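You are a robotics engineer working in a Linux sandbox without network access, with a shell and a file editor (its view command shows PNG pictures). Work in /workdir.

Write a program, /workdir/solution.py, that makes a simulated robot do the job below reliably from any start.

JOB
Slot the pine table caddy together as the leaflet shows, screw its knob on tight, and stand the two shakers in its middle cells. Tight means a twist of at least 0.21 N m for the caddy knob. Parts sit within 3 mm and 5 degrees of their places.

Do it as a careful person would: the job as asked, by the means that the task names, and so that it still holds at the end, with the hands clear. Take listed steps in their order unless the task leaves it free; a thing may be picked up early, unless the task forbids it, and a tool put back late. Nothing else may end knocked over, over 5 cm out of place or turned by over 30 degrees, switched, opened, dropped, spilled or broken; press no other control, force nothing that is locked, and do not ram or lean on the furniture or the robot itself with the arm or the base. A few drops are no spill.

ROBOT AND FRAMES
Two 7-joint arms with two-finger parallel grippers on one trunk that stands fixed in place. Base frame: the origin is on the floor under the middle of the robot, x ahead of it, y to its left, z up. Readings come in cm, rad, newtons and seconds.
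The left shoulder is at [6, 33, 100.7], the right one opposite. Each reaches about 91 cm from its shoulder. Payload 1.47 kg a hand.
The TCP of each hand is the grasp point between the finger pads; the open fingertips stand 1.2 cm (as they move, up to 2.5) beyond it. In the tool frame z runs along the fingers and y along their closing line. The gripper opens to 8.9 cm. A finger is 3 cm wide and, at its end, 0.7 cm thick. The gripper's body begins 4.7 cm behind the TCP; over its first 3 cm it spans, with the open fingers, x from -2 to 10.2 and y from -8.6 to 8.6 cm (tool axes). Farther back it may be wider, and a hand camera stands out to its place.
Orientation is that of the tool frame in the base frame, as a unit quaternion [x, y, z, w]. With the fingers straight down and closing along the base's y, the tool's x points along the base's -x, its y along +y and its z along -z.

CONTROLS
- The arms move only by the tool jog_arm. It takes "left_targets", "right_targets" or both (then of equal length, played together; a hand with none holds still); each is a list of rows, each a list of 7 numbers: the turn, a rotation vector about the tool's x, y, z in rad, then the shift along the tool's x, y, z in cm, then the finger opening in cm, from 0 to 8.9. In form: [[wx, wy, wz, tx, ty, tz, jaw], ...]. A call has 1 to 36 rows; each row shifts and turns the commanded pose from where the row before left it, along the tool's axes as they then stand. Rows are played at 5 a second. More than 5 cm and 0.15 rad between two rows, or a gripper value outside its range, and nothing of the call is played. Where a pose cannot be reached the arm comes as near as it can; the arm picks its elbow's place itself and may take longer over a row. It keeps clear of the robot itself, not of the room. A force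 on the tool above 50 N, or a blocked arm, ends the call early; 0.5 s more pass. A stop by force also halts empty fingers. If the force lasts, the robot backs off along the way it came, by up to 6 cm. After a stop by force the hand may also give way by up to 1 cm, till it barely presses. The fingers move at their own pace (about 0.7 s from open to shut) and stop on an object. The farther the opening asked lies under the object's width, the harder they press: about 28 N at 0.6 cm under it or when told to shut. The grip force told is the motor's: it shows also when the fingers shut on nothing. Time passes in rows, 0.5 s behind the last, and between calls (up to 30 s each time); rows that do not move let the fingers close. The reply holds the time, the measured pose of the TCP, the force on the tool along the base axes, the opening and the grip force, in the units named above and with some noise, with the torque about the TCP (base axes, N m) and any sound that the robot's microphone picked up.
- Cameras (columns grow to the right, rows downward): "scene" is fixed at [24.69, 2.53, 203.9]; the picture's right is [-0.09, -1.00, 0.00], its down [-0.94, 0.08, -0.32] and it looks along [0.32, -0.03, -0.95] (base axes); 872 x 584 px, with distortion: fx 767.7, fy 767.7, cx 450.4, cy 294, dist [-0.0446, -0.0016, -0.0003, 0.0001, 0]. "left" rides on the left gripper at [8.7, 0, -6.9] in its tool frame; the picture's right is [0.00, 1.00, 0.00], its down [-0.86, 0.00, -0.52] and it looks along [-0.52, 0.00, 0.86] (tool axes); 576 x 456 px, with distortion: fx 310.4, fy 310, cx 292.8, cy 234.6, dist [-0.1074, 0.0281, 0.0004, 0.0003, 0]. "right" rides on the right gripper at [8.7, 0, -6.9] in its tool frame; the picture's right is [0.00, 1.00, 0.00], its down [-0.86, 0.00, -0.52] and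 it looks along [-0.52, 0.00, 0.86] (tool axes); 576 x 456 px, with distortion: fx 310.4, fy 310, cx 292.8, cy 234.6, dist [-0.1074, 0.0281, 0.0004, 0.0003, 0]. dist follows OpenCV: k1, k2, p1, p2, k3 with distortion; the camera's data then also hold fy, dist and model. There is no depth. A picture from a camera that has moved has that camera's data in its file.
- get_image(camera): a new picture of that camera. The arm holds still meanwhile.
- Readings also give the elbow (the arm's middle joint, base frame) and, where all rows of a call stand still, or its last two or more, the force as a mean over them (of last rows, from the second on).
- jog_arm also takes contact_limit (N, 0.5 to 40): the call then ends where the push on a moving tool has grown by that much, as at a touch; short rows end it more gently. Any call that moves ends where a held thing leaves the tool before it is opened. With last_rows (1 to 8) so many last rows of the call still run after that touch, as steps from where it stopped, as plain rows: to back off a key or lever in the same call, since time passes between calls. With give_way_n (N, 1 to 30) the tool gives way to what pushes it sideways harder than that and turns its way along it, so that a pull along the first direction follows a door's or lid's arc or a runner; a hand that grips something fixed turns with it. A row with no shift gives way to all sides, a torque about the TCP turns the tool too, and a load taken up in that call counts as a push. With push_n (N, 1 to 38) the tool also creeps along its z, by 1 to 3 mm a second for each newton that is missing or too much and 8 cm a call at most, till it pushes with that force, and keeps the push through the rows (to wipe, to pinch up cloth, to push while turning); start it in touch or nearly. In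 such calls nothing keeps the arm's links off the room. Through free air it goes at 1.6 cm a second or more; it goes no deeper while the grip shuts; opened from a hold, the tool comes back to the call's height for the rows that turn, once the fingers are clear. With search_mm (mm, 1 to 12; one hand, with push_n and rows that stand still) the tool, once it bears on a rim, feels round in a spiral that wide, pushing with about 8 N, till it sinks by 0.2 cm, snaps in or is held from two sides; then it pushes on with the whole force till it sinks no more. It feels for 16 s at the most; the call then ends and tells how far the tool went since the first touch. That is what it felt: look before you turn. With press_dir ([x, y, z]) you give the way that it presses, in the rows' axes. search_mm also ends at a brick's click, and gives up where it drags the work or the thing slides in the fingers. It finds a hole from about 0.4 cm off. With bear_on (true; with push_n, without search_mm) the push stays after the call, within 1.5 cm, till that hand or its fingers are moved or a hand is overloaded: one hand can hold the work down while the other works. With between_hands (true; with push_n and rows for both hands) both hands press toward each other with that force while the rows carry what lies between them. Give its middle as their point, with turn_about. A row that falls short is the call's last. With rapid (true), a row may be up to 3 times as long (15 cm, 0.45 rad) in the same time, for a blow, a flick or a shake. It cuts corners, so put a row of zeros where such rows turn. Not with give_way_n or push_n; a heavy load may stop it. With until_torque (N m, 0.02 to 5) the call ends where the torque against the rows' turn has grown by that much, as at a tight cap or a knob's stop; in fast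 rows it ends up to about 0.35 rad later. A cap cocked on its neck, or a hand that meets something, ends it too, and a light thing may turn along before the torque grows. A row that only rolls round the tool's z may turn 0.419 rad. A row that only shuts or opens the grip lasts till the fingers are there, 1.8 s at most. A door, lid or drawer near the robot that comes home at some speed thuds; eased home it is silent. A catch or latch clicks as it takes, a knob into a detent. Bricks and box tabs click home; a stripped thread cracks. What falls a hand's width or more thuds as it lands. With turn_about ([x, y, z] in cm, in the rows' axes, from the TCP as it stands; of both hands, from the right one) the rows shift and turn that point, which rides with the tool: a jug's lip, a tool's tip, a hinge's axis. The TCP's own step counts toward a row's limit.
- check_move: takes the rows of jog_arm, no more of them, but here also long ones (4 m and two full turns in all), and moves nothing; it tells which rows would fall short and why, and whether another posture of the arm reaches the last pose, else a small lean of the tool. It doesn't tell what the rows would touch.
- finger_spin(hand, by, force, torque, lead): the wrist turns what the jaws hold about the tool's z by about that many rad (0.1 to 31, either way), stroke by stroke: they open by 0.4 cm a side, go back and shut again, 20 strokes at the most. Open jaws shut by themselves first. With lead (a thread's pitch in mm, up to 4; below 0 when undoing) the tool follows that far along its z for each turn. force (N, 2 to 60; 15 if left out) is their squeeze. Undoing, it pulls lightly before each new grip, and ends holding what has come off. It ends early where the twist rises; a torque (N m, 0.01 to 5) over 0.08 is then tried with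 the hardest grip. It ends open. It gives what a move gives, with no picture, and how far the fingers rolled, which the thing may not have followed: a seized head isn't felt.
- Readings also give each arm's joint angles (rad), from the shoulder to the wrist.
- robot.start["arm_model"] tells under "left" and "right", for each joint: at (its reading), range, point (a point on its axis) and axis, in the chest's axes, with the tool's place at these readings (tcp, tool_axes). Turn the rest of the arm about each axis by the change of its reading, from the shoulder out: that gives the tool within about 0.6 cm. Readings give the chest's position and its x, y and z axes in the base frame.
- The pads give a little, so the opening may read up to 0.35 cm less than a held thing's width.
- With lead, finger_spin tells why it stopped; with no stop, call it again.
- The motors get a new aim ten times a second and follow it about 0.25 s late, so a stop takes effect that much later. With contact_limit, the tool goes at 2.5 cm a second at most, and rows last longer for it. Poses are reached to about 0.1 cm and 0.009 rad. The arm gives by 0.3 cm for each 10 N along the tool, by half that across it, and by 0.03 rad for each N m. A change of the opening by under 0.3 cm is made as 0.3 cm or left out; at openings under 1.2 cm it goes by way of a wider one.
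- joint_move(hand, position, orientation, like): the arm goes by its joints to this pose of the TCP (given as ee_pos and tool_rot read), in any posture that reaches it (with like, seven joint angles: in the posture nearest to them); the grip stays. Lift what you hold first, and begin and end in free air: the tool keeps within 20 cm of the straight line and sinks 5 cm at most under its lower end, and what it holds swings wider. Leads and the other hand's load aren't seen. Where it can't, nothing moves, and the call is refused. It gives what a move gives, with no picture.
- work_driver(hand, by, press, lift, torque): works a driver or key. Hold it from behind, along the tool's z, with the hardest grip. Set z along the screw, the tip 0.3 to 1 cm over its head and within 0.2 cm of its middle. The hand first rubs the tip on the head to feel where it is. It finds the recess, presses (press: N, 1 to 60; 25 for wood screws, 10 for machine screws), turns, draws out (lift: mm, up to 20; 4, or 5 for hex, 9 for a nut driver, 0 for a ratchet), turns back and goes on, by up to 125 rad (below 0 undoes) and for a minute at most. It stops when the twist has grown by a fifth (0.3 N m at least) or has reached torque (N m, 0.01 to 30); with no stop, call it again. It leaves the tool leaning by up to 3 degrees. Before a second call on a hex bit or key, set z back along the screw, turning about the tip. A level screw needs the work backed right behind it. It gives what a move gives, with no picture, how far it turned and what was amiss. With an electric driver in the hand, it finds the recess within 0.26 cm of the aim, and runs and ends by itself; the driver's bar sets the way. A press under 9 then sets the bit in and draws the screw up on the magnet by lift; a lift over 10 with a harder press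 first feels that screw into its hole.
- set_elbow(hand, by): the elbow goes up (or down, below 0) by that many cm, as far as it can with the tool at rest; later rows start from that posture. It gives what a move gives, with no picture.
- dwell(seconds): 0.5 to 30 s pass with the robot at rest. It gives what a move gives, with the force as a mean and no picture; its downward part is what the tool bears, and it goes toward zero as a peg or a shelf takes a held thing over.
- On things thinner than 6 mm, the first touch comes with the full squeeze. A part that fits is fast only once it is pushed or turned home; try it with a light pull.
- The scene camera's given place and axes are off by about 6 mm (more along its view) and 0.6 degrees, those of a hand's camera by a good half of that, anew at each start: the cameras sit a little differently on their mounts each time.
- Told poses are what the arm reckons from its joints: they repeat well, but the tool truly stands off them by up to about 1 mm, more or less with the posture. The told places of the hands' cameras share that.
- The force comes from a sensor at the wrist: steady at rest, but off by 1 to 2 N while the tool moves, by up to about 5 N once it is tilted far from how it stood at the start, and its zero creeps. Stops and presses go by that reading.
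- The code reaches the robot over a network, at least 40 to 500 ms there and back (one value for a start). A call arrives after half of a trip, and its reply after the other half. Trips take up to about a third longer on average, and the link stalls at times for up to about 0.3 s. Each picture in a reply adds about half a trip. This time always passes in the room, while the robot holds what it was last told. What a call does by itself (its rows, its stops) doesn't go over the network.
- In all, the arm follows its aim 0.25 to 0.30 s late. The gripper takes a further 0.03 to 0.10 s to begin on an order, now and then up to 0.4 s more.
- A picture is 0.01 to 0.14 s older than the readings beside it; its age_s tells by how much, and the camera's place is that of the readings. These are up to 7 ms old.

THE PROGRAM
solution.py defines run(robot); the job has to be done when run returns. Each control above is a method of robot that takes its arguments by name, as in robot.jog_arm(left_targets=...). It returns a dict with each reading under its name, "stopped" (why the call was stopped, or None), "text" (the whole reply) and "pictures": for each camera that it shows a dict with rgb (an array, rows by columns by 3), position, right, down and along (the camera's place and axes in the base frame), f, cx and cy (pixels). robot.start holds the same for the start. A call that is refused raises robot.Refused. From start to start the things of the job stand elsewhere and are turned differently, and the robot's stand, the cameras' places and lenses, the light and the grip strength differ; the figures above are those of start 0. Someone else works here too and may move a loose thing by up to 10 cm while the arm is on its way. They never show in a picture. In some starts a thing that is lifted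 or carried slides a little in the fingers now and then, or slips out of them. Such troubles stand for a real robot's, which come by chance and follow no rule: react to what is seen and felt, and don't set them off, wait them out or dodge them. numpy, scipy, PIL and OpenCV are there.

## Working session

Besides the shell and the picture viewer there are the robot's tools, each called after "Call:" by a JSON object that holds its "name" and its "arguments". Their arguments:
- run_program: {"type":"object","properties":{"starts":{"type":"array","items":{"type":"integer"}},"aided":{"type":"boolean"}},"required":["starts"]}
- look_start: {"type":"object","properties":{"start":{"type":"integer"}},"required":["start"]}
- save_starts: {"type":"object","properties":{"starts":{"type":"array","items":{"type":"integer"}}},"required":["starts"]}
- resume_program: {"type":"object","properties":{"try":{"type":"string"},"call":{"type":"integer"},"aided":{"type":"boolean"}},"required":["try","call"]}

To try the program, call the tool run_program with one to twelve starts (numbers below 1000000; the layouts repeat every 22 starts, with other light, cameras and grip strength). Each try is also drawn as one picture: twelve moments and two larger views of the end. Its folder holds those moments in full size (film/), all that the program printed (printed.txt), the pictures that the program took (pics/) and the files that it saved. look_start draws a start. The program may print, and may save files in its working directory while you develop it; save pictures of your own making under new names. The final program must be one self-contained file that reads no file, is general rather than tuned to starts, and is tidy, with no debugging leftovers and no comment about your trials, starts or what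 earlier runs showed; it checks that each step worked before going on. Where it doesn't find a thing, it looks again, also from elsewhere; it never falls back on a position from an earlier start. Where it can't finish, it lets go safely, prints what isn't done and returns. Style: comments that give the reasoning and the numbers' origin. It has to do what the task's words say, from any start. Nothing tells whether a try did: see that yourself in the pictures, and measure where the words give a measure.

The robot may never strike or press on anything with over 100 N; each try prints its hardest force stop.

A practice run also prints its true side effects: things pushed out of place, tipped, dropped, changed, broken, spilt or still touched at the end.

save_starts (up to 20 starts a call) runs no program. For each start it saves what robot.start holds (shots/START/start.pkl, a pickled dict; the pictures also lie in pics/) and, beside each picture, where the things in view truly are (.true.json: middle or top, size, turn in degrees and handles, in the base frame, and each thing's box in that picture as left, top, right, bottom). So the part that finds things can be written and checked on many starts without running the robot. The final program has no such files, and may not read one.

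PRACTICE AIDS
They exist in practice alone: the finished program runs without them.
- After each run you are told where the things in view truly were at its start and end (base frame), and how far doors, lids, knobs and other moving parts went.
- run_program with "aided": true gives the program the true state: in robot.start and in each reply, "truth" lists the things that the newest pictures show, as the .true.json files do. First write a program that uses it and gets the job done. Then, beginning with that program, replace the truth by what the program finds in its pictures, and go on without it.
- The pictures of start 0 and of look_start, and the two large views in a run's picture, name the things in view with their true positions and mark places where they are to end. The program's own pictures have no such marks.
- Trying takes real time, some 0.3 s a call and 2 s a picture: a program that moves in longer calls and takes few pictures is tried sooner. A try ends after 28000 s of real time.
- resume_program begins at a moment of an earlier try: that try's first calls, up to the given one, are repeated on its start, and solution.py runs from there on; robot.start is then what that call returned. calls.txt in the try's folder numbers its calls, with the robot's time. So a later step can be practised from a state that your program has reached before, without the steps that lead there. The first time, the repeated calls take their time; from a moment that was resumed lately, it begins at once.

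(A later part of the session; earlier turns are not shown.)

View /tmp/m0.png

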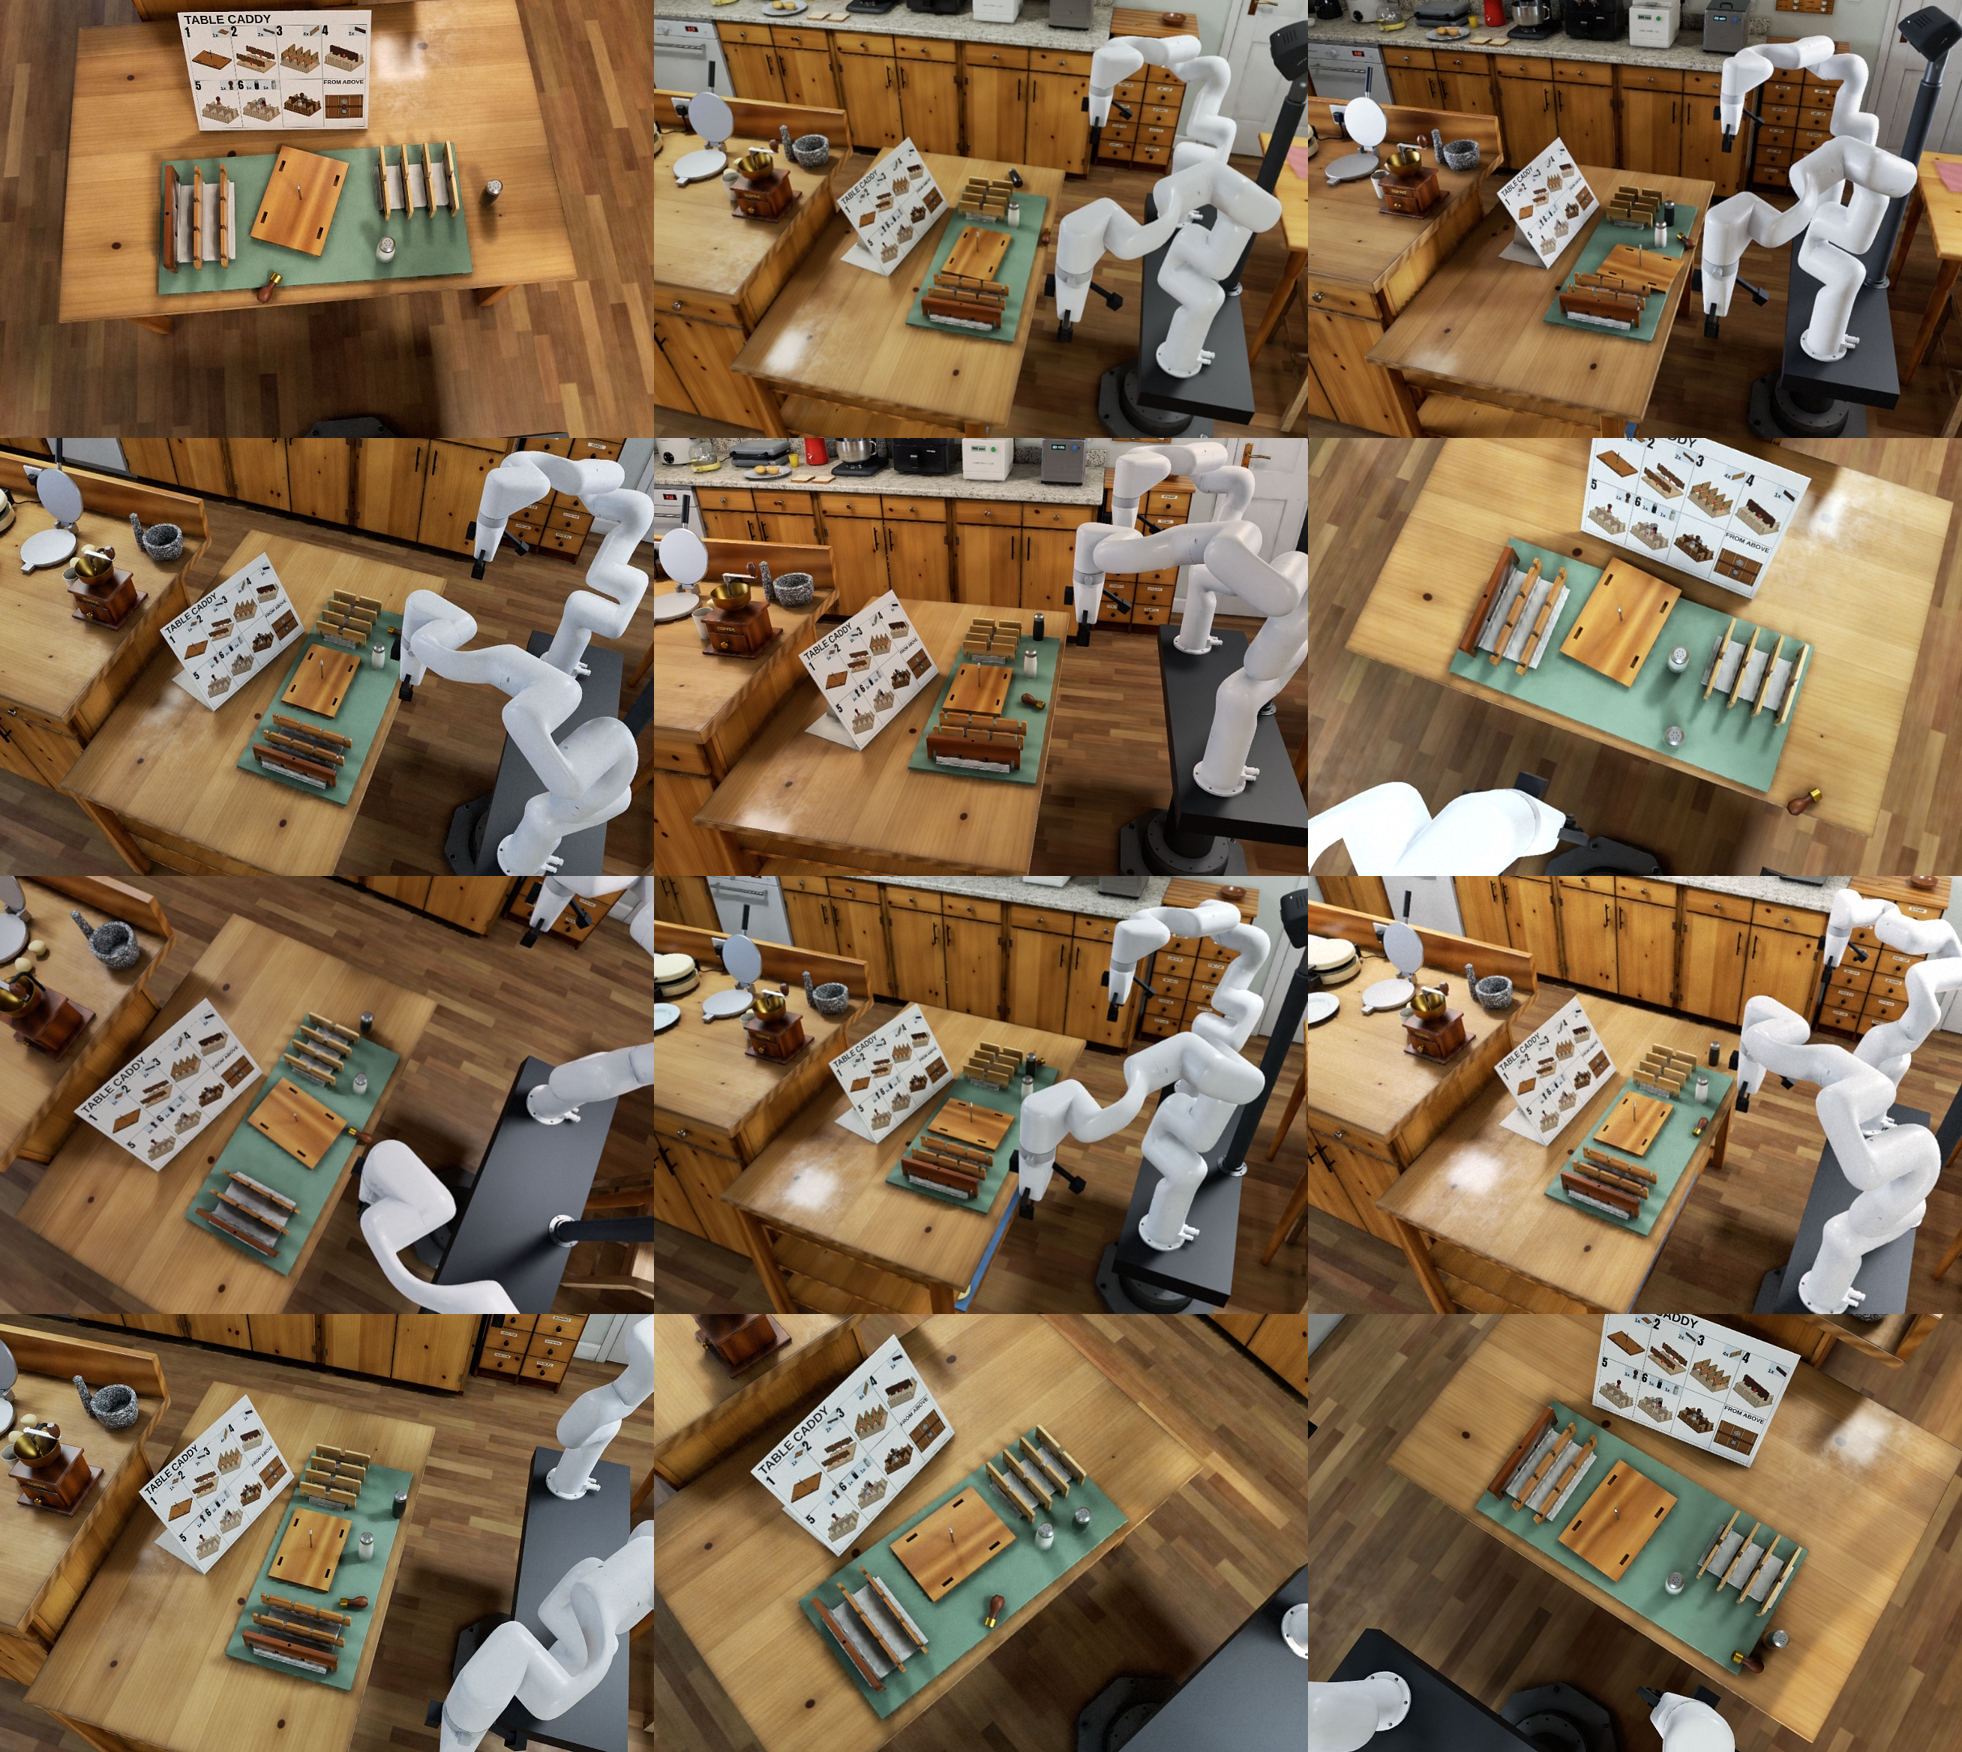

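View /tmp/m1.png

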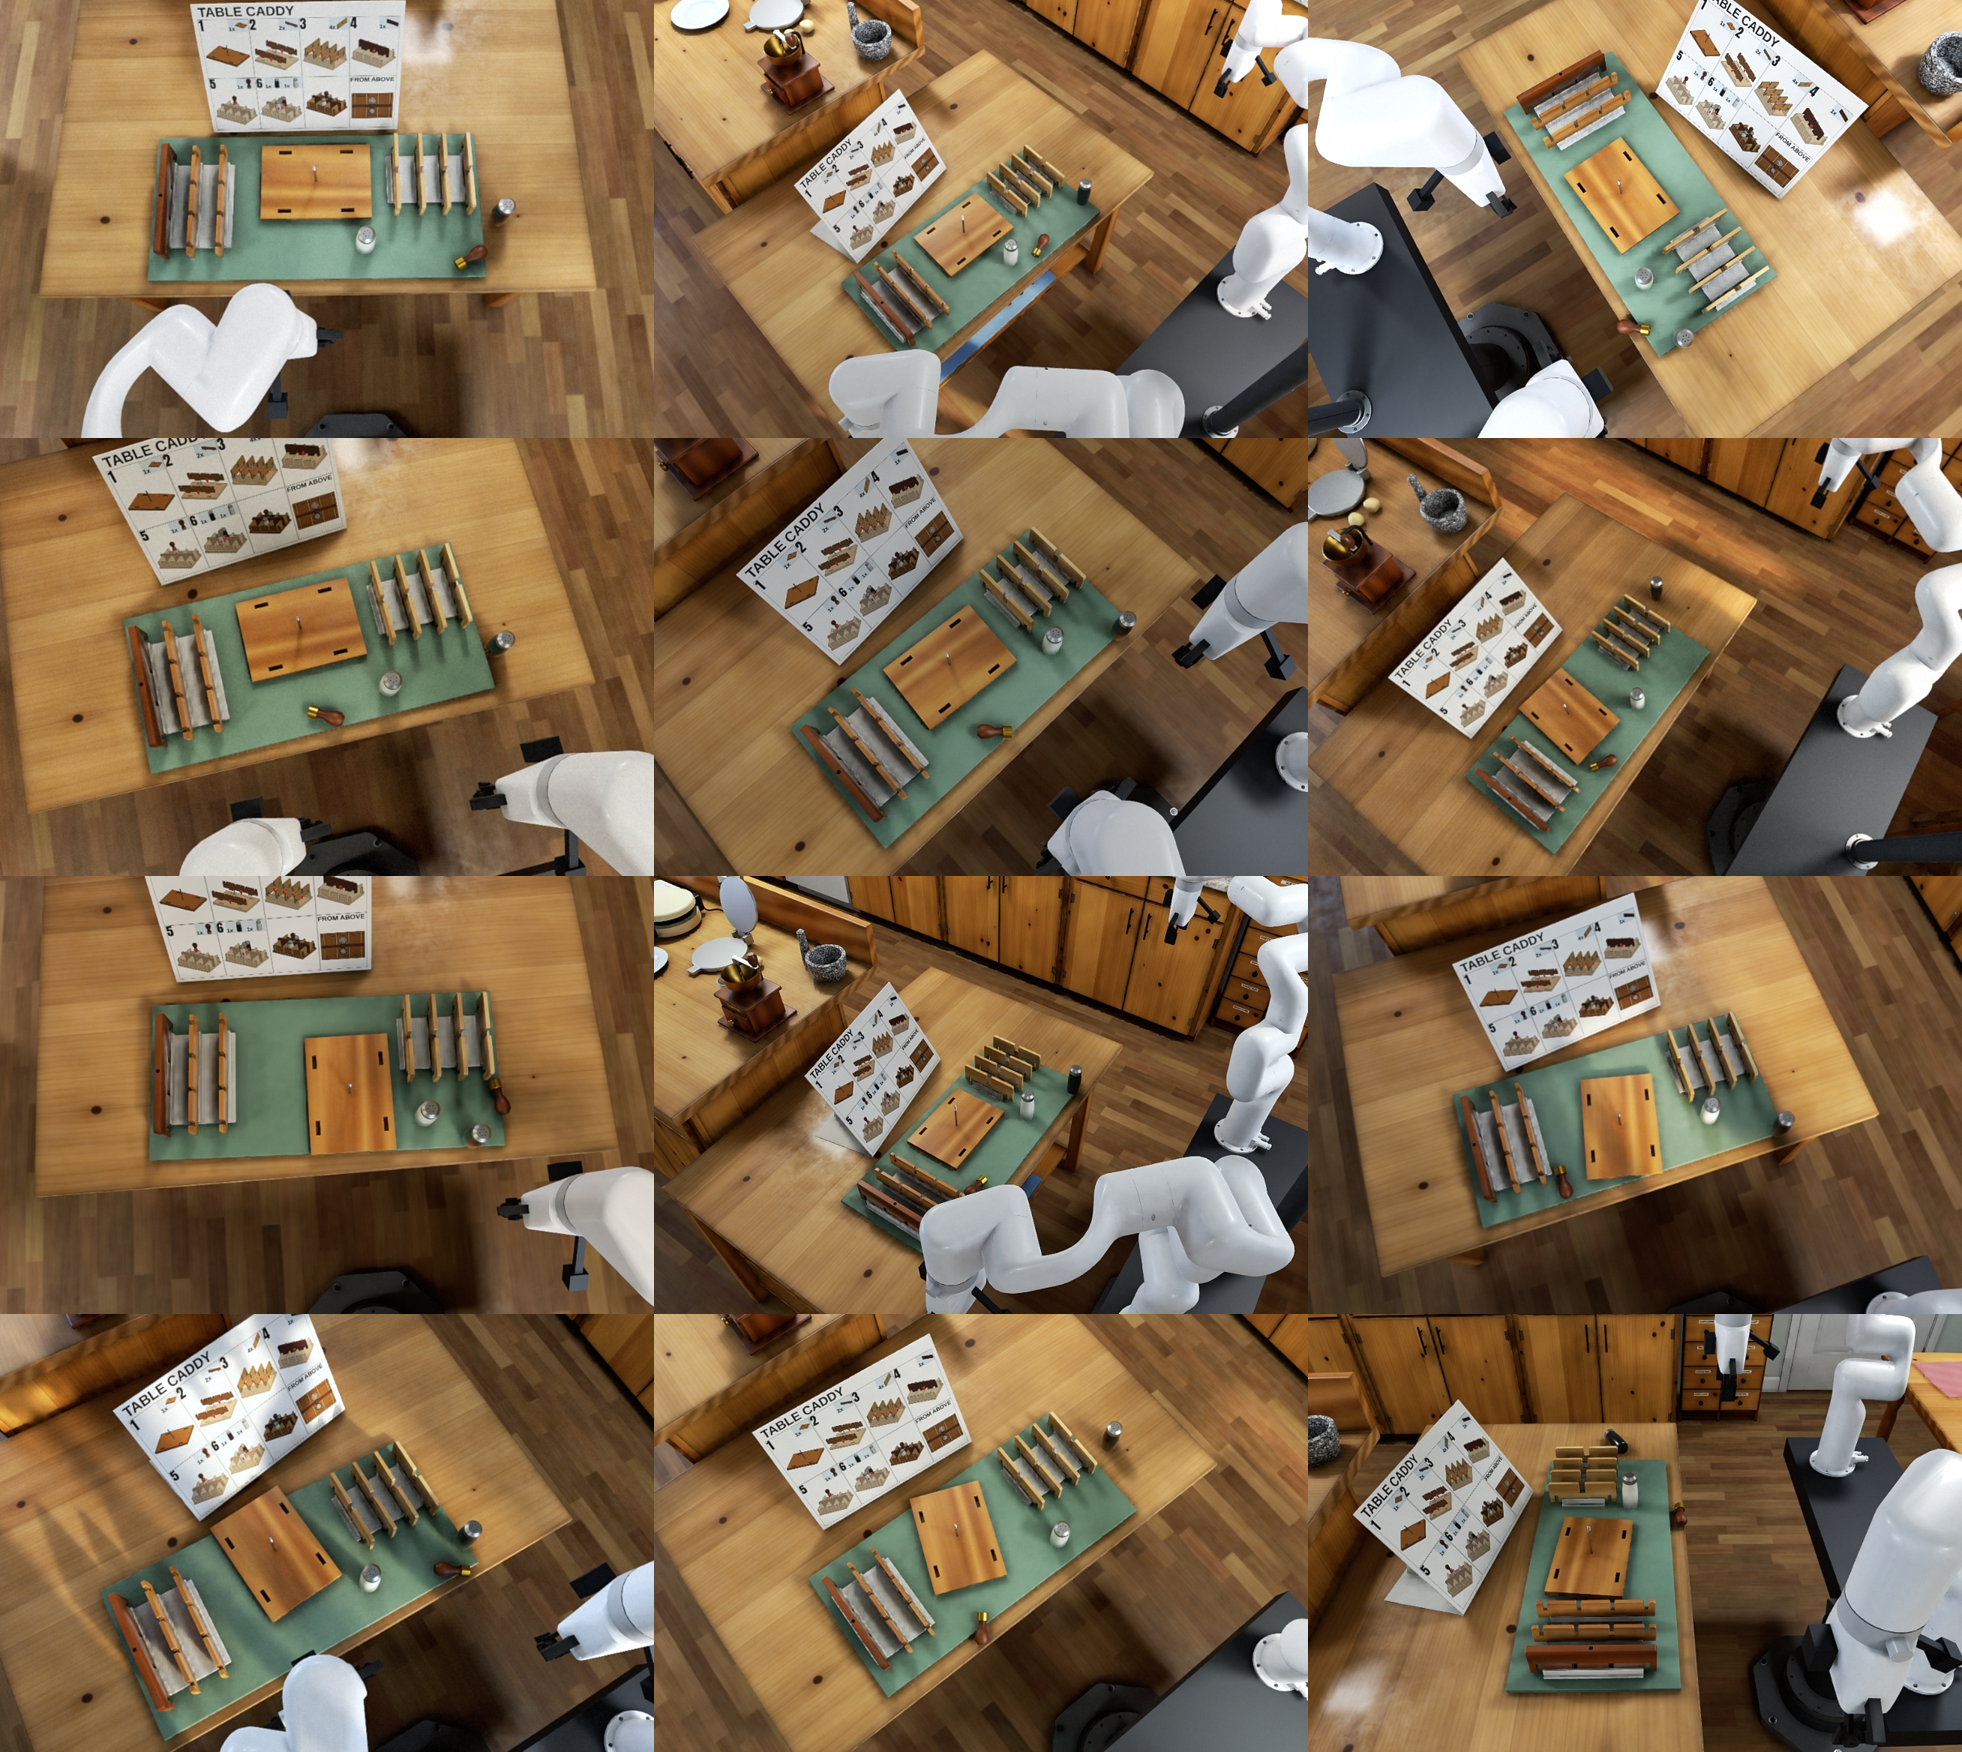

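```bash
cd /workdir
python3 -c "
import pickle,numpy as np
for s in [1,2,3,4,5,8,15]:
    d=pickle.load(open(f'shots/{s}/start.pkl','rb'))
    for h in ['left','right']: print(s,h,d[h+'_ee_pos'],d[h+'_tool_rot'],d[h+'_joint angles'])
    print([ (d['pictures'][h]['f'],d['pictures'][h]['cx'],d['pictures'][h]['dist'][:2]) for h in ['left','right']])
"
```

```text
1 left [37.79, 57.33, 109.99] [0.001, 1.0, 0.0, 0.0] [-0.846, -0.262, 0.164, 1.929, 0.042, 1.473, 2.449]
1 right [38.66, -25.4, 109.82] [0.0, 1.0, 0.0, 0.0] [1.316, -0.726, -0.712, 2.089, -0.45, 1.637, -2.431]
[(310.4, 292.8, array([-0.1074,  0.0281])), (310.4, 292.8, array([-0.1074,  0.0281]))]
2 left [34.68, 60.98, 103.85] [0.0, 1.0, 0.001, 0.0] [-0.932, -0.269, 0.141, 2.11, 0.037, 1.297, 2.335]
2 right [42.44, -18.46, 107.89] [0.0, 1.0, 0.0, 0.001] [1.44, -0.485, -0.827, 2.005, -0.353, 1.484, -2.435]
[(310.4, 292.8, array([-0.1074,  0.0281])), (310.4, 292.8, array([-0.1074,  0.0281]))]
3 left [44.34, 13.16, 105.75] [0.0, 1.0, 0.0, 0.0] [0.929, -0.178, -0.41, 1.957, -0.072, 1.349, -2.602]
3 right [37.16, -27.52, 112.24] [0.0, 1.0, 0.0, 0.0] [1.328, -0.801, -0.679, 2.047, -0.476, 1.751, -2.417]
[(310.4, 292.8, array([-0.1074,  0.0281])), (310.4, 292.8, array([-0.1074,  0.0281]))]
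4 left [43.09, 16.9, 103.58] [0.0, 1.0, 0.0, 0.0] [0.689, -0.26, -0.25, 2.105, -0.066, 1.29, -2.674]
4 right [35.05, -17.5, 111.63] [0.002, 1.0, -0.001, -0.001] [1.11, -0.552, -0.433, 2.061, -0.22, 1.592, -2.407]
[(310.4, 292.8, array([-0.1074,  0.0281])), (310.4, 292.8, array([-0.1074,  0.0281]))]
5 left [36.26, 14.68, 108.02] [0.001, 1.0, 0.0, 0.0] [1.073, -0.468, -0.408, 2.121, -0.182, 1.457, -2.416]
5 right [35.57, -16.39, 109.94] [0.0, 1.0, 0.0, 0.0] [1.114, -0.527, -0.438, 2.098, -0.216, 1.531, -2.403]
[(310.4, 292.8, array([-0.1074,  0.0281])), (310.4, 292.8, array([-0.1074,  0.0281]))]
8 left [38.29, 8.25, 108.65] [0.0, 1.0, 0.0, 0.0] [0.737, -0.243, -0.072, 1.951, -0.017, 1.431, -2.471]
8 right [31.52, -63.86, 106.67] [0.0, 1.0, 0.0, 0.001] [-0.833, -0.267, -0.042, 2.033, -0.01, 1.375, 2.271]
[(310.4, 292.8, array([-0.1074,  0.0281])), (310.4, 292.8, array([-0.1074,  0.0281]))]
15 left [38.69, 6.66, 109.32] [-0.002, 1.0, -0.001, 0.0] [0.581, -0.199, 0.086, 1.89, 0.017, 1.449, -2.475]
15 right [37.7, -26.8, 111.89] [-0.001, 1.0, 0.001, 0.001] [1.312, -0.766, -0.682, 2.047, -0.457, 1.716, -2.433]
[(310.4, 292.8, array([-0.1074,  0.0281])), (310.4, 292.8, array([-0.1074,  0.0281]))]
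```

```bash
cd /workdir; cat > dev/lib0.py <<'E'
import numpy as np, cv2, pickle, time
from scipy.spatial.transform import Rotation as Rot
np.set_printoptions(precision=2,suppress=True,linewidth=160)
def rv(v): return Rot.from_rotvec(np.asarray(v,float)).as_matrix()
def tool(yaw=0,tilt=0,roll=0):
    y,t,r=np.radians([yaw,tilt,roll])
    return rv([0,0,y])@rv([r,0,0])@rv([0,-t,0])@np.diag([1.,-1,-1])
class Arm:
    def __init__(s,robot,hand):
        s.r=robot; s.h=hand; m=robot.start['arm_model'][hand]
        s.at=np.array(m['at']); s.rng=np.array(m['range']); s.c=np.array(robot.start['chest position'])
        s.pt=np.array(m['point'])+s.c; s.ax=np.array(m['axis']); s.ax/=np.linalg.norm(s.ax,axis=1)[:,None]
        s.tcp=np.array(m['tcp'])+s.c; s.R0=np.array(m['tool_axes']).T
        s.jaw=8.9; s.upd(robot.start)
    def upd(s,d):
        s.p=np.array(d[s.h+'_ee_pos']); s.R=Rot.from_quat(d[s.h+'_tool_rot']).as_matrix(); s.q=np.array(d[s.h+'_joint angles'])
        s.F=np.array(d[s.h+'_wrist_force']); s.T=np.array(d[s.h+'_torque']); s.gap=d[s.h+'_finger_gap']; s.last=d
    def fk(s,q):
        R=np.eye(3); t=np.zeros(3); A=[];P=[]
        for i in range(7):
            A.append(R@s.ax[i]); P.append(R@s.pt[i]+t)
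            r=rv(s.ax[i]*(q[i]-s.at[i])); t=t+R@(s.pt[i]-r@s.pt[i]); R=R@r
        p=R@s.tcp+t; A=np.array(A)
        return p,R@s.R0,np.vstack([np.cross(A,p-np.array(P)).T,A.T])
    def ik(s,p,R,q=None):
        q=np.array([0,.3,0,1.8,0,1.2,0.]) if q is None else q.copy()
        for i in range(80):
            a,b,J=s.fk(q); e=np.r_[p-a,30*Rot.from_matrix(R@b.T).as_rotvec()]; J[3:]*=30
            d=J.T@np.linalg.solve(J@J.T+4*np.eye(6),e)
            q=np.clip(q+d*min(1,.3/max(1e-9,abs(d).max())),s.rng[:,0],s.rng[:,1])
            if np.linalg.norm(e)<.01: break
        return q,np.linalg.norm(e)
    def jm(s,p,R):
        q,e=s.ik(np.array(p,float),R)
        d=s.r.joint_move(hand=s.h,position=list(map(float,p)),orientation=Rot.from_matrix(R).as_quat().tolist(),like=q.tolist()); s.upd(d); return d
    def rows(s,p,R,jaw,step=3.,turn=.12):
        w=Rot.from_matrix(s.R.T@R).as_rotvec(); dp=np.array(p)-s.p
        n=int(max(1,np.ceil(np.linalg.norm(dp)/step),np.ceil(np.linalg.norm(w)/turn)))
        return [[*map(float,w/n),*map(float,(s.R@rv(w*i/n)).T@dp/n),float(jaw)] for i in range(n)]
    def jog(s,rows,**k):
        for i in range(0,len(rows),36):
            d=s.r.jog_arm(**{s.h+'_targets':rows[i:i+36]},**k); s.upd(d)
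            if d['stopped']: print('STOP',s.h,d['stopped']); break
        return d
    def go(s,p,R=None,jaw=None,step=3.,**k):
        R=s.R if R is None else R
        if jaw is not None: s.jaw=jaw
        d=s.jog(s.rows(p,R,s.jaw,step),**k)
        print('go',s.h,np.array(p,float),'err',s.p-p,np.degrees(Rot.from_matrix(s.R@R.T).as_rotvec()),'F',s.F,'gap',s.gap,'t',d['time'])
        return d
    def grip(s,jaw):
        s.jaw=jaw; d=s.jog([[0,0,0,0,0,0,float(jaw)]]); print('grip',s.h,s.gap,d[s.h+'_gripper_force'],s.F); return d
    def cam_at(s,c,R):
        return np.array(c,float)-R@np.array([8.7,0,-6.9])
E
cat > dev/e1.py <<'E'
def run(robot):
    L=Arm(robot,'left'); Rr=Arm(robot,'right')
    def shot(c):
        d=robot.get_image(camera=c); return d
    d=L.jm([55,35,100],tool(0,20)); print(d['text'])
    Rr.jm([55,-25,100],tool(0,20))
    L.go([68,35,98],tool(0,31)); d=shot('left'); print(d['text'], d['pictures']['left'].keys())
    Rr.go([72,-16,95],tool(0,31)); shot('right')
    Rr.go([55,-25,100],tool(0,20))
    L.go([72,9,95],tool(0,31)); shot('left')
    L.go([69,29,90],tool(0,0),jaw=3.5); shot('left')
    L.go([69,29,79.6],step=2); shot('left')
    d=L.grip(0); print(d['text']); shot('left')
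    L.go([69,29,92],step=2); shot('left')
    L.go([58,18,102],tool(0,0))
    Rc=tool(-90,-55)
    Rr.jm(Rr.cam_at([58,-8,103],tool(90,100)),tool(90,100)); shot('right')
    L.go([69,29,90],tool(0,0)); L.go([69,29,79.6],step=1,contact_limit=8); L.grip(3.5); L.go([69,29,90])
    L.go([69,41,90]); L.go([69,41,81.2],step=2); L.grip(0); shot('left'); L.go([69,41,93]); shot('left')
    L.go([58,18,103.5],tool(0,0)); shot('right')
    L.go([58,18,103.5],tool(0,0,-45)); shot('right')
    L.go([69,41,93],tool(0,0)); L.go([69,41,81.2],step=1,contact_limit=8); L.grip(3.5); L.go([69,41,93])
    L.go([50,40,105])
    Rr.jm([55,-20,100],tool(0,20))
    Rr.go([74.5,-8.4,90],tool(0,20),jaw=3.5); Rr.go([74.5,-8.4,80],step=2); Rr.grip(0); shot('right'); Rr.go([74.5,-8.4,92]); shot('right')
    Rr.go([58,-15,102],tool(0,0))
    L.jm(L.cam_at([58,8,103],tool(-90,100)),tool(-90,100)); shot('left')
    L.jm([50,40,105],tool(0,0))
    Rr.go([74.5,-8.4,92],tool(0,20)); Rr.go([74.5,-8.4,80],step=1,contact_limit=8); Rr.grip(3.5); Rr.go([74.5,-8.4,95])
    # move the floor by its post
    Rr.go([55,-25,100],tool(0,20))
    L.go([74,9,95],tool(-20,20),jaw=4); L.go([74,9,81],step=2); L.grip(0); shot('left'); L.go([74,9,83]); L.go([66,14,83],tool(-20-0,20)); L.go([66,14,81],step=.5,contact_limit=5); L.grip(4); L.go([66,14,95]); shot('left')
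E
cat dev/lib0.py dev/e1.py > solution.py
```

```text
(no output)
```

Call:
{"name": "run_program", "arguments": {"starts": [12], "aided": true}}

```text
start 12: the program ran to its end; ended at 127 s after 65 calls; force stops 0; side effects: none; picture: runs/003_start12/film.png
truly, at the start (base frame, cm): caddy floor middle [74.0, 9.0, 79.7], turned -90.0 degrees; side rail middle [69.0, 35.0, 78.0], turned 0.0 degrees; side rail middle [69.0, 29.0, 78.0], turned 0.0 degrees; cross board middle [74.5, -8.4, 78.2], turned 0.0 degrees; cross board middle [74.5, -13.6, 78.2], turned 0.0 degrees; cross board middle [74.5, -18.8, 78.2], turned 0.0 degrees; cross board middle [74.5, -24.0, 78.2], turned 0.0 degrees; middle rail middle [69.0, 41.0, 78.8], turned 0.0 degrees; salt shaker middle [59.7, -1.4, 79.5], turned -142.0 degrees; pepper shaker middle [65.7, -30.5, 78.3], turned -33.0 degrees; caddy knob middle [56.3, -23.6, 76.1], turned 118.0 degrees
truly, at the end (base frame, cm): caddy floor middle [66.1, 14.0, 79.7], turned -87.0 degrees; side rail middle [69.0, 35.1, 78.0], turned 0.0 degrees; side rail middle [68.9, 29.0, 78.0], turned 0.0 degrees; cross board middle [74.6, -8.4, 78.2], turned 0.0 degrees; cross board middle [74.5, -13.6, 78.2], turned 0.0 degrees; cross board middle [74.5, -18.8, 78.2], turned 0.0 degrees; cross board middle [74.5, -24.0, 78.2], turned 0.0 degrees; middle rail middle [69.0, 41.0, 78.8], turned 0.0 degrees; salt shaker middle [59.5, -1.4, 79.5], turned -140.0 degrees; pepper shaker middle [65.7, -30.5, 78.3], turned -33.0 degrees; caddy knob middle [56.3, -23.6, 76.1], turned 119.0 degrees; green cutting board middle [69.0, 9.0, 74.1], turned -90.0 degrees; long board rack middle [69.0, 35.1, 75.7], turned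 -90.0 degrees; short board rack middle [74.5, -16.2, 75.7], turned -90.0 degrees; leaflet middle [96.7, 11.5, 86.8], turned -90.0 degrees
1  0.11 -0.11] F [ 0.2 -0.4  0.2] gap 3.47 t 46.9
go left [69.  41.  81.2] err [ 0.02  0.11 -0.08] [0. 0. 0.] F [0.1 0.2 0.6] gap 3.47 t 48.7
grip left 1.41 28.2 [0.  0.1 0.3]
go left [69. 41. 93.] err [-0.1   0.02 -0.05] [0.   0.11 0.  ] F [ 0.  -0.1 -1.6] gap 1.41 t 52.0
go left [ 58.   18.  103.5] err [0.06 0.01 0.16] [-0.23  0.    0.  ] F [ 0.2  0.  -1.4] gap 1.41 t 55.5
go left [ 58.   18.  103.5] err [ 0.02 -0.06 -0.02] [0.23 0.   0.  ] F [ 0.7 -0.5 -1.4] gap 1.41 t 58.1
go left [69. 41. 93.] err [-0.01  0.03 -0.09] [ 0.    0.   -0.11] F [ 0.6 -0.4 -1.5] gap 1.41 t 61.5
go left [69.  41.  81.2] err [ 0.01  0.   -0.08] [-0.11  0.   -0.  ] F [ 0.1 -0.3 -1.2] gap 1.41 t 67.0
grip left 3.47 0.0 [ 0.2 -0.4 -0.3]
go left [69. 41. 93.] err [-0.02 -0.07 -0.01] [ 0.    0.11 -0.  ] F [ 0.3  0.2 -0.3] gap 3.47 t 70.6
go left [ 50.  40. 105.] err [ 0.06  0.   -0.01] [-0.    0.    0.11] F [ 0.4 -0.3 -0.4] gap 3.47 t 73.8
go right [74.5 -8.4 90. ] err [-0.11  0.06 -0.05] [-0.06  0.08  0.34] F [ 0.  -0.3 -0.8] gap 3.52 t 80.8
go right [74.5 -8.4 80. ] err [-0.04  0.01  0.05] [ 0.02 -0.   -0.11] F [ 0.  -0.4 -0.7] gap 3.52 t 82.8
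grip right 0.8 28.2 [-0.1 -0.4 -0.5]
go right [74.5 -8.4 92. ] err [ 0.02 -0.03 -0.08] [-0.    0.23  0.  ] F [ 0.  -0.6 -1.6] gap 0.8 t 86.2
go right [ 58. -15. 102.] err [ 0.   0.  -0.2] [0.11 0.   0.23] F [ 0.  -0.4 -1. ] gap 0.8 t 88.8
go right [74.5 -8.4 92. ] err [ 0.03 -0.08  0.22] [-0.09 -0.04 -0.13] F [-0.1 -0.3 -1.1] gap 0.8 t 99.2
go right [74.5 -8.4 80. ] err [0.06 0.04 0.11] [0. 0. 0.] F [ 0.  -0.3 -0.7] gap 0.8 t 104.8
grip right 3.52 0.1 [ 0.  -0.2 -0.5]
go right [74.5 -8.4 95. ] err [-0.03  0.    0.03] [-0.02  0.    0.11] F [ 0.2 -0.2 -0.4] gap 3.52 t 108.2
go right [ 55. -25. 100.] err [-0.03  0.02 -0.08] [ 0.02 -0.17 -0.11] F [-0.3 -0.2 -0.8] gap 3.52 t 110.8
go left [74.  9. 95.] err [ 0.13 -0.08  0.06] [-0.11  0.02  0.1 ] F [ 0.2 -0.4  0.1] gap 3.97 t 114.5
go left [74.  9. 81.] err [0.03 0.14 0.01] [ 0.2  -0.15  0.04] F [-0.1 -0.2 -0.3] gap 3.97 t 116.9
grip left 0.56 26.7 [-0.6 -0.8 -0.5]
go left [74.  9. 83.] err [-0.13  0.05 -0.3 ] [0.15 0.2  0.01] F [ 0.  -0.1 -4. ] gap 0.56 t 119.8
go left [66. 14. 83.] err [ 0.09 -0.02  0.23] [-0.    0.    0.12] F [-0.1 -0.5 -3.5] gap 0.56 t 121.4
go left [66. 14. 81.] err [ 0.04 -0.01  0.  ] [ 0.11 -0.02  0.02] F [ 0.1 -0.3 -3.1] gap 0.56 t 123.3
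grip left 4.0 0.1 [-0.1 -0.1 -0.3]
go left [66. 14. 95.] err [-0.06  0.03 -0.04] [ 0.   -0.11 -0.11] F [ 0.3 -0.2 -0.6] gap 4.0 t 126.5
```

```bash
cd /workdir
ls runs/003_start12 runs/003_start12/pics; head -c 2500 runs/003_start12/printed.txt
cat > dev/mont.py <<'E'
import sys
from PIL import Image, ImageDraw
out,cols,sc=sys.argv[1],int(sys.argv[2]),float(sys.argv[3]); fs=sys.argv[4:]
ims=[Image.open(f).convert('RGB') for f in fs]
w,h=int(ims[0].width*sc),int(ims[0].height*sc)
M=Image.new('RGB',(w*cols,h*((len(fs)+cols-1)//cols)))
for i,(im,f) in enumerate(zip(ims,fs)):
    im=im.resize((w,h),Image.LANCZOS); ImageDraw.Draw(im).text((3,3),f.split('/')[-1] if 'runs' not in f else f.split('/')[1][:12]+' '+f.split('/')[-1],fill=(255,255,0)); M.paste(im,((i%cols)*w,(i//cols)*h))
M.save(out)
E
python3 dev/mont.py /tmp/a.png 3 1 $(ls runs/003_start12/pics/*.png | grep -v 000_ | head -9)
```

```text
runs/003_start12:
calls.txt
film
film.png
pics
printed.txt
solution.py

runs/003_start12/pics:
000_left.json
000_left.png
000_right.json
000_right.png
000_scene.json
000_scene.png
005_left.json
005_left.png
008_right.json
008_right.png
012_left.json
012_left.png
014_left.json
014_left.png
017_left.json
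017_left.png
019_left.json
019_left.png
021_left.json
021_left.png
025_right.json
025_right.png
036_left.json
036_left.png
038_left.json
038_left.png
041_right.json
041_right.png
043_right.json
043_right.png
057_right.json
057_right.png
060_right.json
060_right.png
064_left.json
064_left.png
078_left.json
078_left.png
085_left.json
085_left.png
time: 3.6
left_ee_pos: [55.04, 35.04, 100.01]
left_tool_rot: [0.985, -0.001, 0.174, 0.003]
left_wrist_force: [-0.2, -0.3, -0.3]
left_torque: [0.05, -0.03, 0.0]
left_finger_gap: 8.88
left_gripper_force: 0.0
left_joint angles: [-0.012, -0.183, -0.035, 2.262, 0.023, 0.716, -0.063]
left_elbow: [5.8, 33.18, 130.51]
right_ee_pos: [34.39, -61.24, 110.77]
right_tool_rot: [-0.001, 1.0, 0.0, 0.0]
right_wrist_force: [0.0, 0.0, -0.1]
right_torque: [0.0, 0.0, 0.0]
right_finger_gap: 8.88
right_gripper_force: 0.0
right_joint angles: [-0.791, -0.255, 0.005, 1.904, 0.002, 1.492, 2.356]
right_elbow: [4.41, -31.3, 130.39]
chest position: [0.0, -0.01, 100.7]
chest axes: [[1.0, 0.0, 0.0], [0.0, 1.0, 0.0], [0.0, 0.0, 1.0]]
go left [68. 35. 98.] err [ 0.01  0.01 -0.04] [0.47 0.04 0.01] F [-0.1 -0.3  0. ] gap 8.88 t 8.8
taken dict_keys(['position', 'right', 'down', 'along', 'f', 'cx', 'cy', 'fy', 'dist', 'model', 'age_s', 'rgb'])
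go right [ 72. -16.  95.] err [-0.03 -0.11  0.13] [-0.05  0.04 -0.25] F [ 0.  -0.2 -0.7] gap 8.88 t 12.2
go right [ 55. -25. 100.] err [ 0.09  0.03 -0.11] [-0.15  0.08  0.21] F [ 0.1 -0.1 -0.3] gap 8.88 t 15.7
go left [72.  9. 95.] err [0.03 0.1  0.12] [ 0.05 -0.1   0.25] F [-0.3  0.1 -0.2] gap 8.88 t 18.3
go left [69. 29. 90.] err [-0.03 -0.24 -0.05] [-0.34  0.    0.  ] F [ 0.  -0.1  0.1] gap 3.47 t 20.9
go left [69.  29.  79.6] err [ 0.07  0.17 -0.03] [0.11 0.   0.  ] F [ 0.3  0.  -0.2] gap 3.47 t 23.3
grip left 0.8 28.0 [ 0.3  0.  -0.1]
time: 25.2
left_ee_pos: [69.04, 29.13, 79.55]
left_tool_rot: [1.0, 0.0, 0.0, 0.002]
left_wrist_force: [0.3, 0.0, -0.1]
left_mean force: [0.15, -0.08, -0.15]
left_torque: [0.02, 0.04, 0.0]
left_finger_gap: 0.8
left_gripper_force: 28.0
left_joint angles: [0.045, 0.738, 0.019, 1.484, -0.014, 0.918, 0.068]
left_elbow: [29.61, 31.8, 118.78]
right_ee_pos: [55.09, -24.96, 99.91]
right_tool_rot: [0.985, 0.002, 0.173, 0.001]
right_wrist_force: [0.0, -0.3, -0.4]
right_mean force: [-0.05, -0.25, -0.5]
right_torque: [0.03, -0.02, 0.01]
right_finger_gap: 8.88
right_gripper_force: 0.0
right_joint angles: [0.066, -0.157, 0.113, 2.236, -0.068, 0.721, 0.22]
right_elbow: [6.5, -32.4, 130.51]
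left joints allow a turn about the tool's z of: [3.491, -3.316]
chest position: [0.0, -0.01, 100.7]
chest axes: [[1.0, 0.0, 0.0], [0.0, 1.0, 0.0], [0.0, 0.0, 1.0]]
go left [69. 29. 92.] err [-0.01 -0.01 -0.02] [0. 0. 0.] F [ 0.2 -0.3 -0.5] gap 0.8 t 27.9
go left [ 58.  18. 102.] err [-0.04  0.01  0.1 ] [-0.23  0.    0.  ] F [ 0.2 -0.2 -0.7] gap 0.8 
```

View /tmp/a.png

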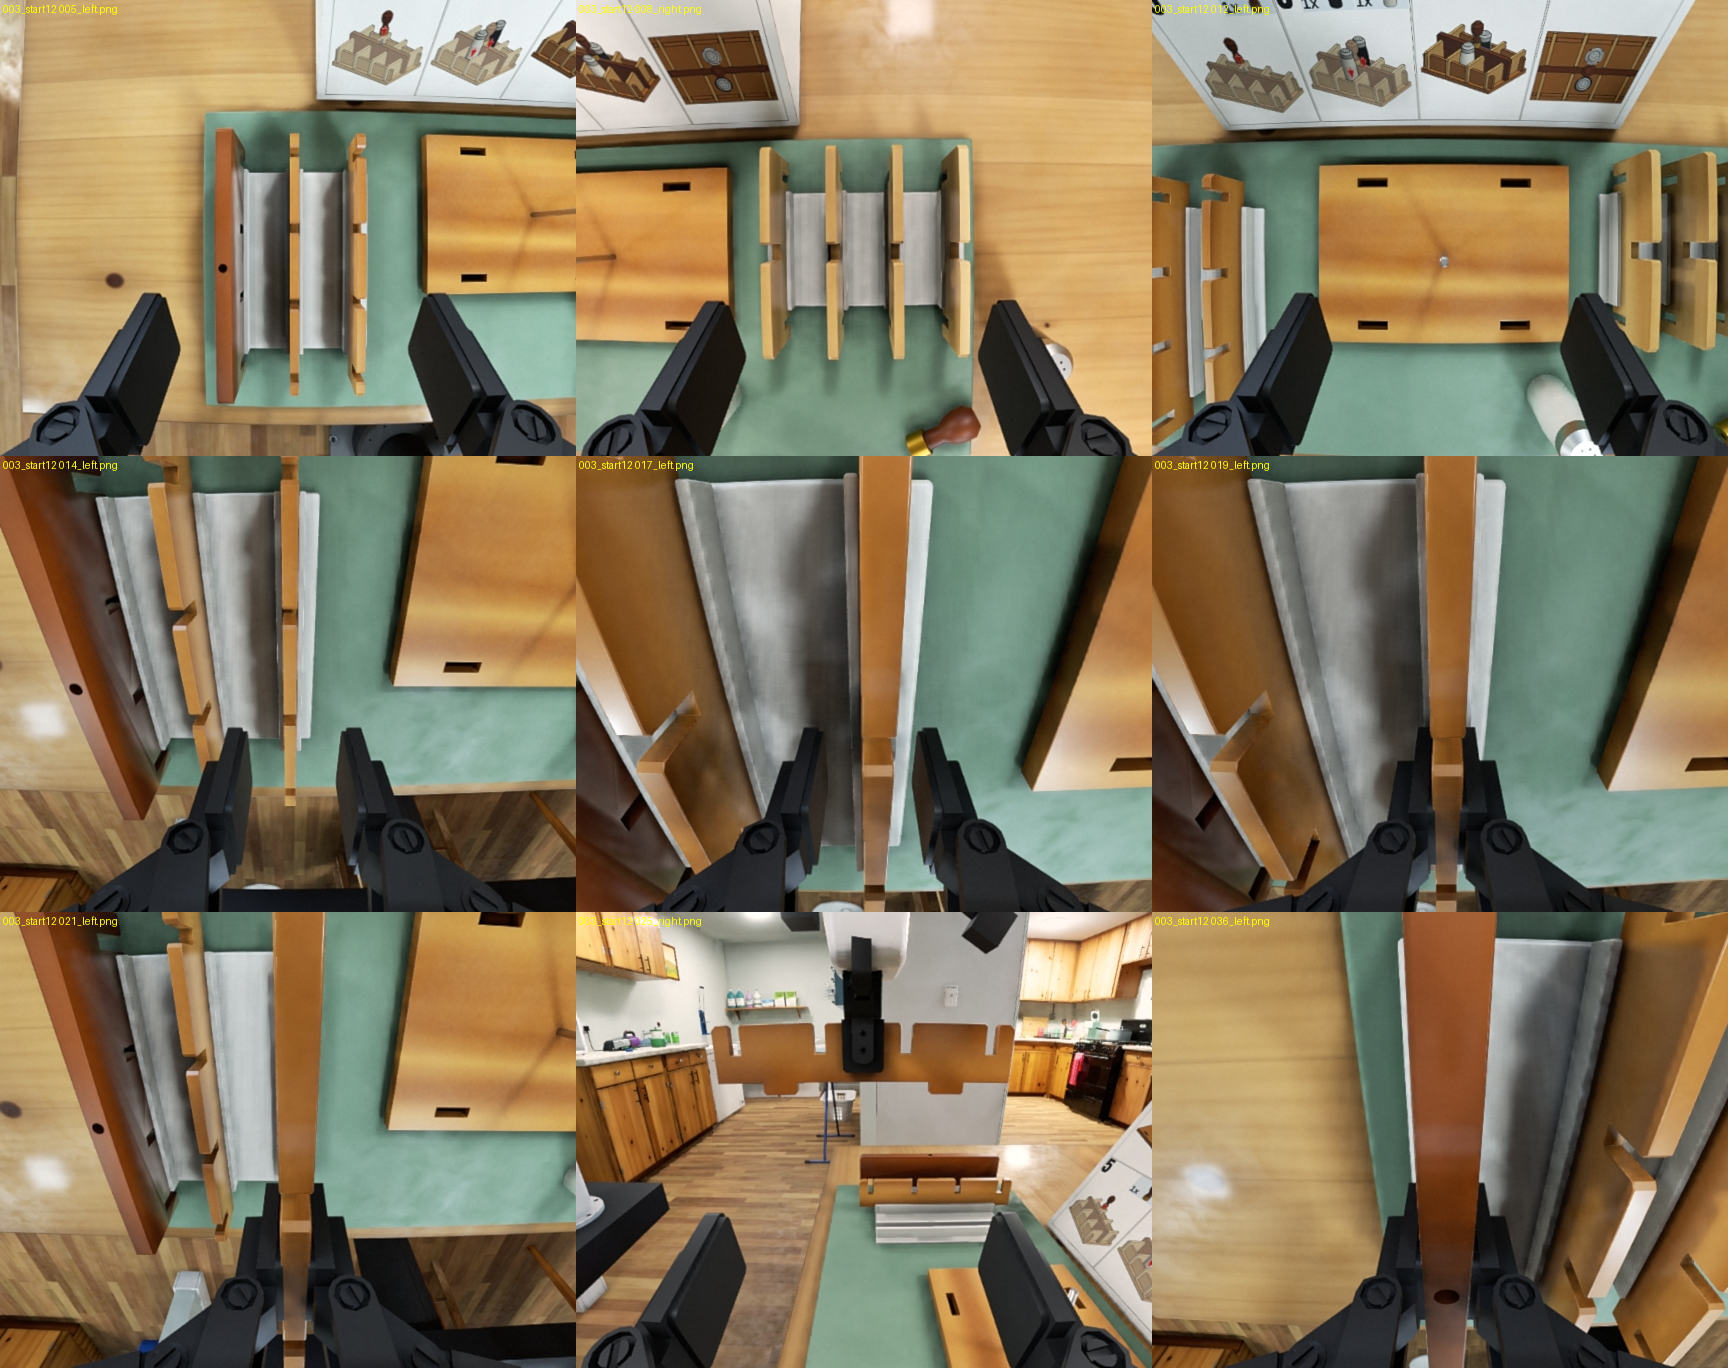

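```bash
cd /workdir; cat > dev/cam0.py <<'E'
import json, numpy as np, cv2
def load(f):
    d=json.load(open(f+'.json')); d['rgb']=cv2.imread(f+'.png')[:,:,::-1].copy(); return d
def proj(d,P):
    P=np.asarray(P,float); R=np.array([d['right'],d['down'],d['along']]); X=(P-np.array(d['position']))@R.T
    x,y=X[...,0]/X[...,2],X[...,1]/X[...,2]; k1,k2,p1,p2,k3=d['dist']; r=x*x+y*y; g=1+k1*r+k2*r*r+k3*r**3
    return np.stack([d['f']*(x*g+2*p1*x*y+p2*(r+2*x*x))+d['cx'],d['fy']*(y*g+p1*(r+2*y*y)+2*p2*x*y)+d['cy']],-1)
def rect(d,o,u,v,ur,vr,s=50,grid=True):
    a=np.arange(ur[0],ur[1],1/s); b=np.arange(vr[1],vr[0],-1/s); A,B=np.meshgrid(a,b)
    uv=proj(d,np.array(o)+A[...,None]*np.array(u)+B[...,None]*np.array(v)).astype('f4')
    im=cv2.remap(d['rgb'],uv[...,0],uv[...,1],cv2.INTER_CUBIC)
    if grid:
        for x in range(int(np.ceil(ur[0])),int(ur[1])+1):
            X=int(round((x-ur[0])*s)); cv2.putText(im,str(x),(X-5,12),0,.4,(0,255,255),1)
            for y in range(int(np.ceil(vr[0])),int(vr[1])+1):
                Y=int(round((vr[1]-y)*s)); cv2.drawMarker(im,(X,Y),(0,255,255),0,5)
                if x==int(np.ceil(ur[0])): cv2.putText(im,str(y),(2,Y+4),0,.4,(0,255,255),1)
    return im
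def save(f,im): cv2.imwrite(f,im[:,:,::-1])
E
python3 - <<'E'
import sys; sys.path.insert(0,'dev')
from cam0 import *
p='runs/003_start12/pics/'
a=rect(load(p+'025_right'),[57.96,18.01-.4,102.1-79.55+75.2],[1,0,0],[0,0,1],(-13,13),(-.7,6.5),60)
b=rect(load(p+'041_right'),[58.06,18.01-.7,103.66-81.12+75.2],[1,0,0],[0,0,1],(-13,13),(-.7,7.8),60)
d=load(p+'064_left'); t=np.radians(20)
c=rect(d,np.array([58,-15+.4,101.8])-4.85*np.array([-np.sin(t),0,np.cos(t)]),[np.cos(t),0,np.sin(t)],[-np.sin(t),0,np.cos(t)],(-13,13),(-.7,6.8),60)
c2=rect(d,np.array([58,-15+.4,101.8])-4.85*np.array([np.sin(t),0,np.cos(t)]),[np.cos(t),0,-np.sin(t)],[np.sin(t),0,np.cos(t)],(-13,13),(-.7,6.8),60)
save('/tmp/a.png',np.vstack([a,b,c2]))
E
```

```text
(no output)
```

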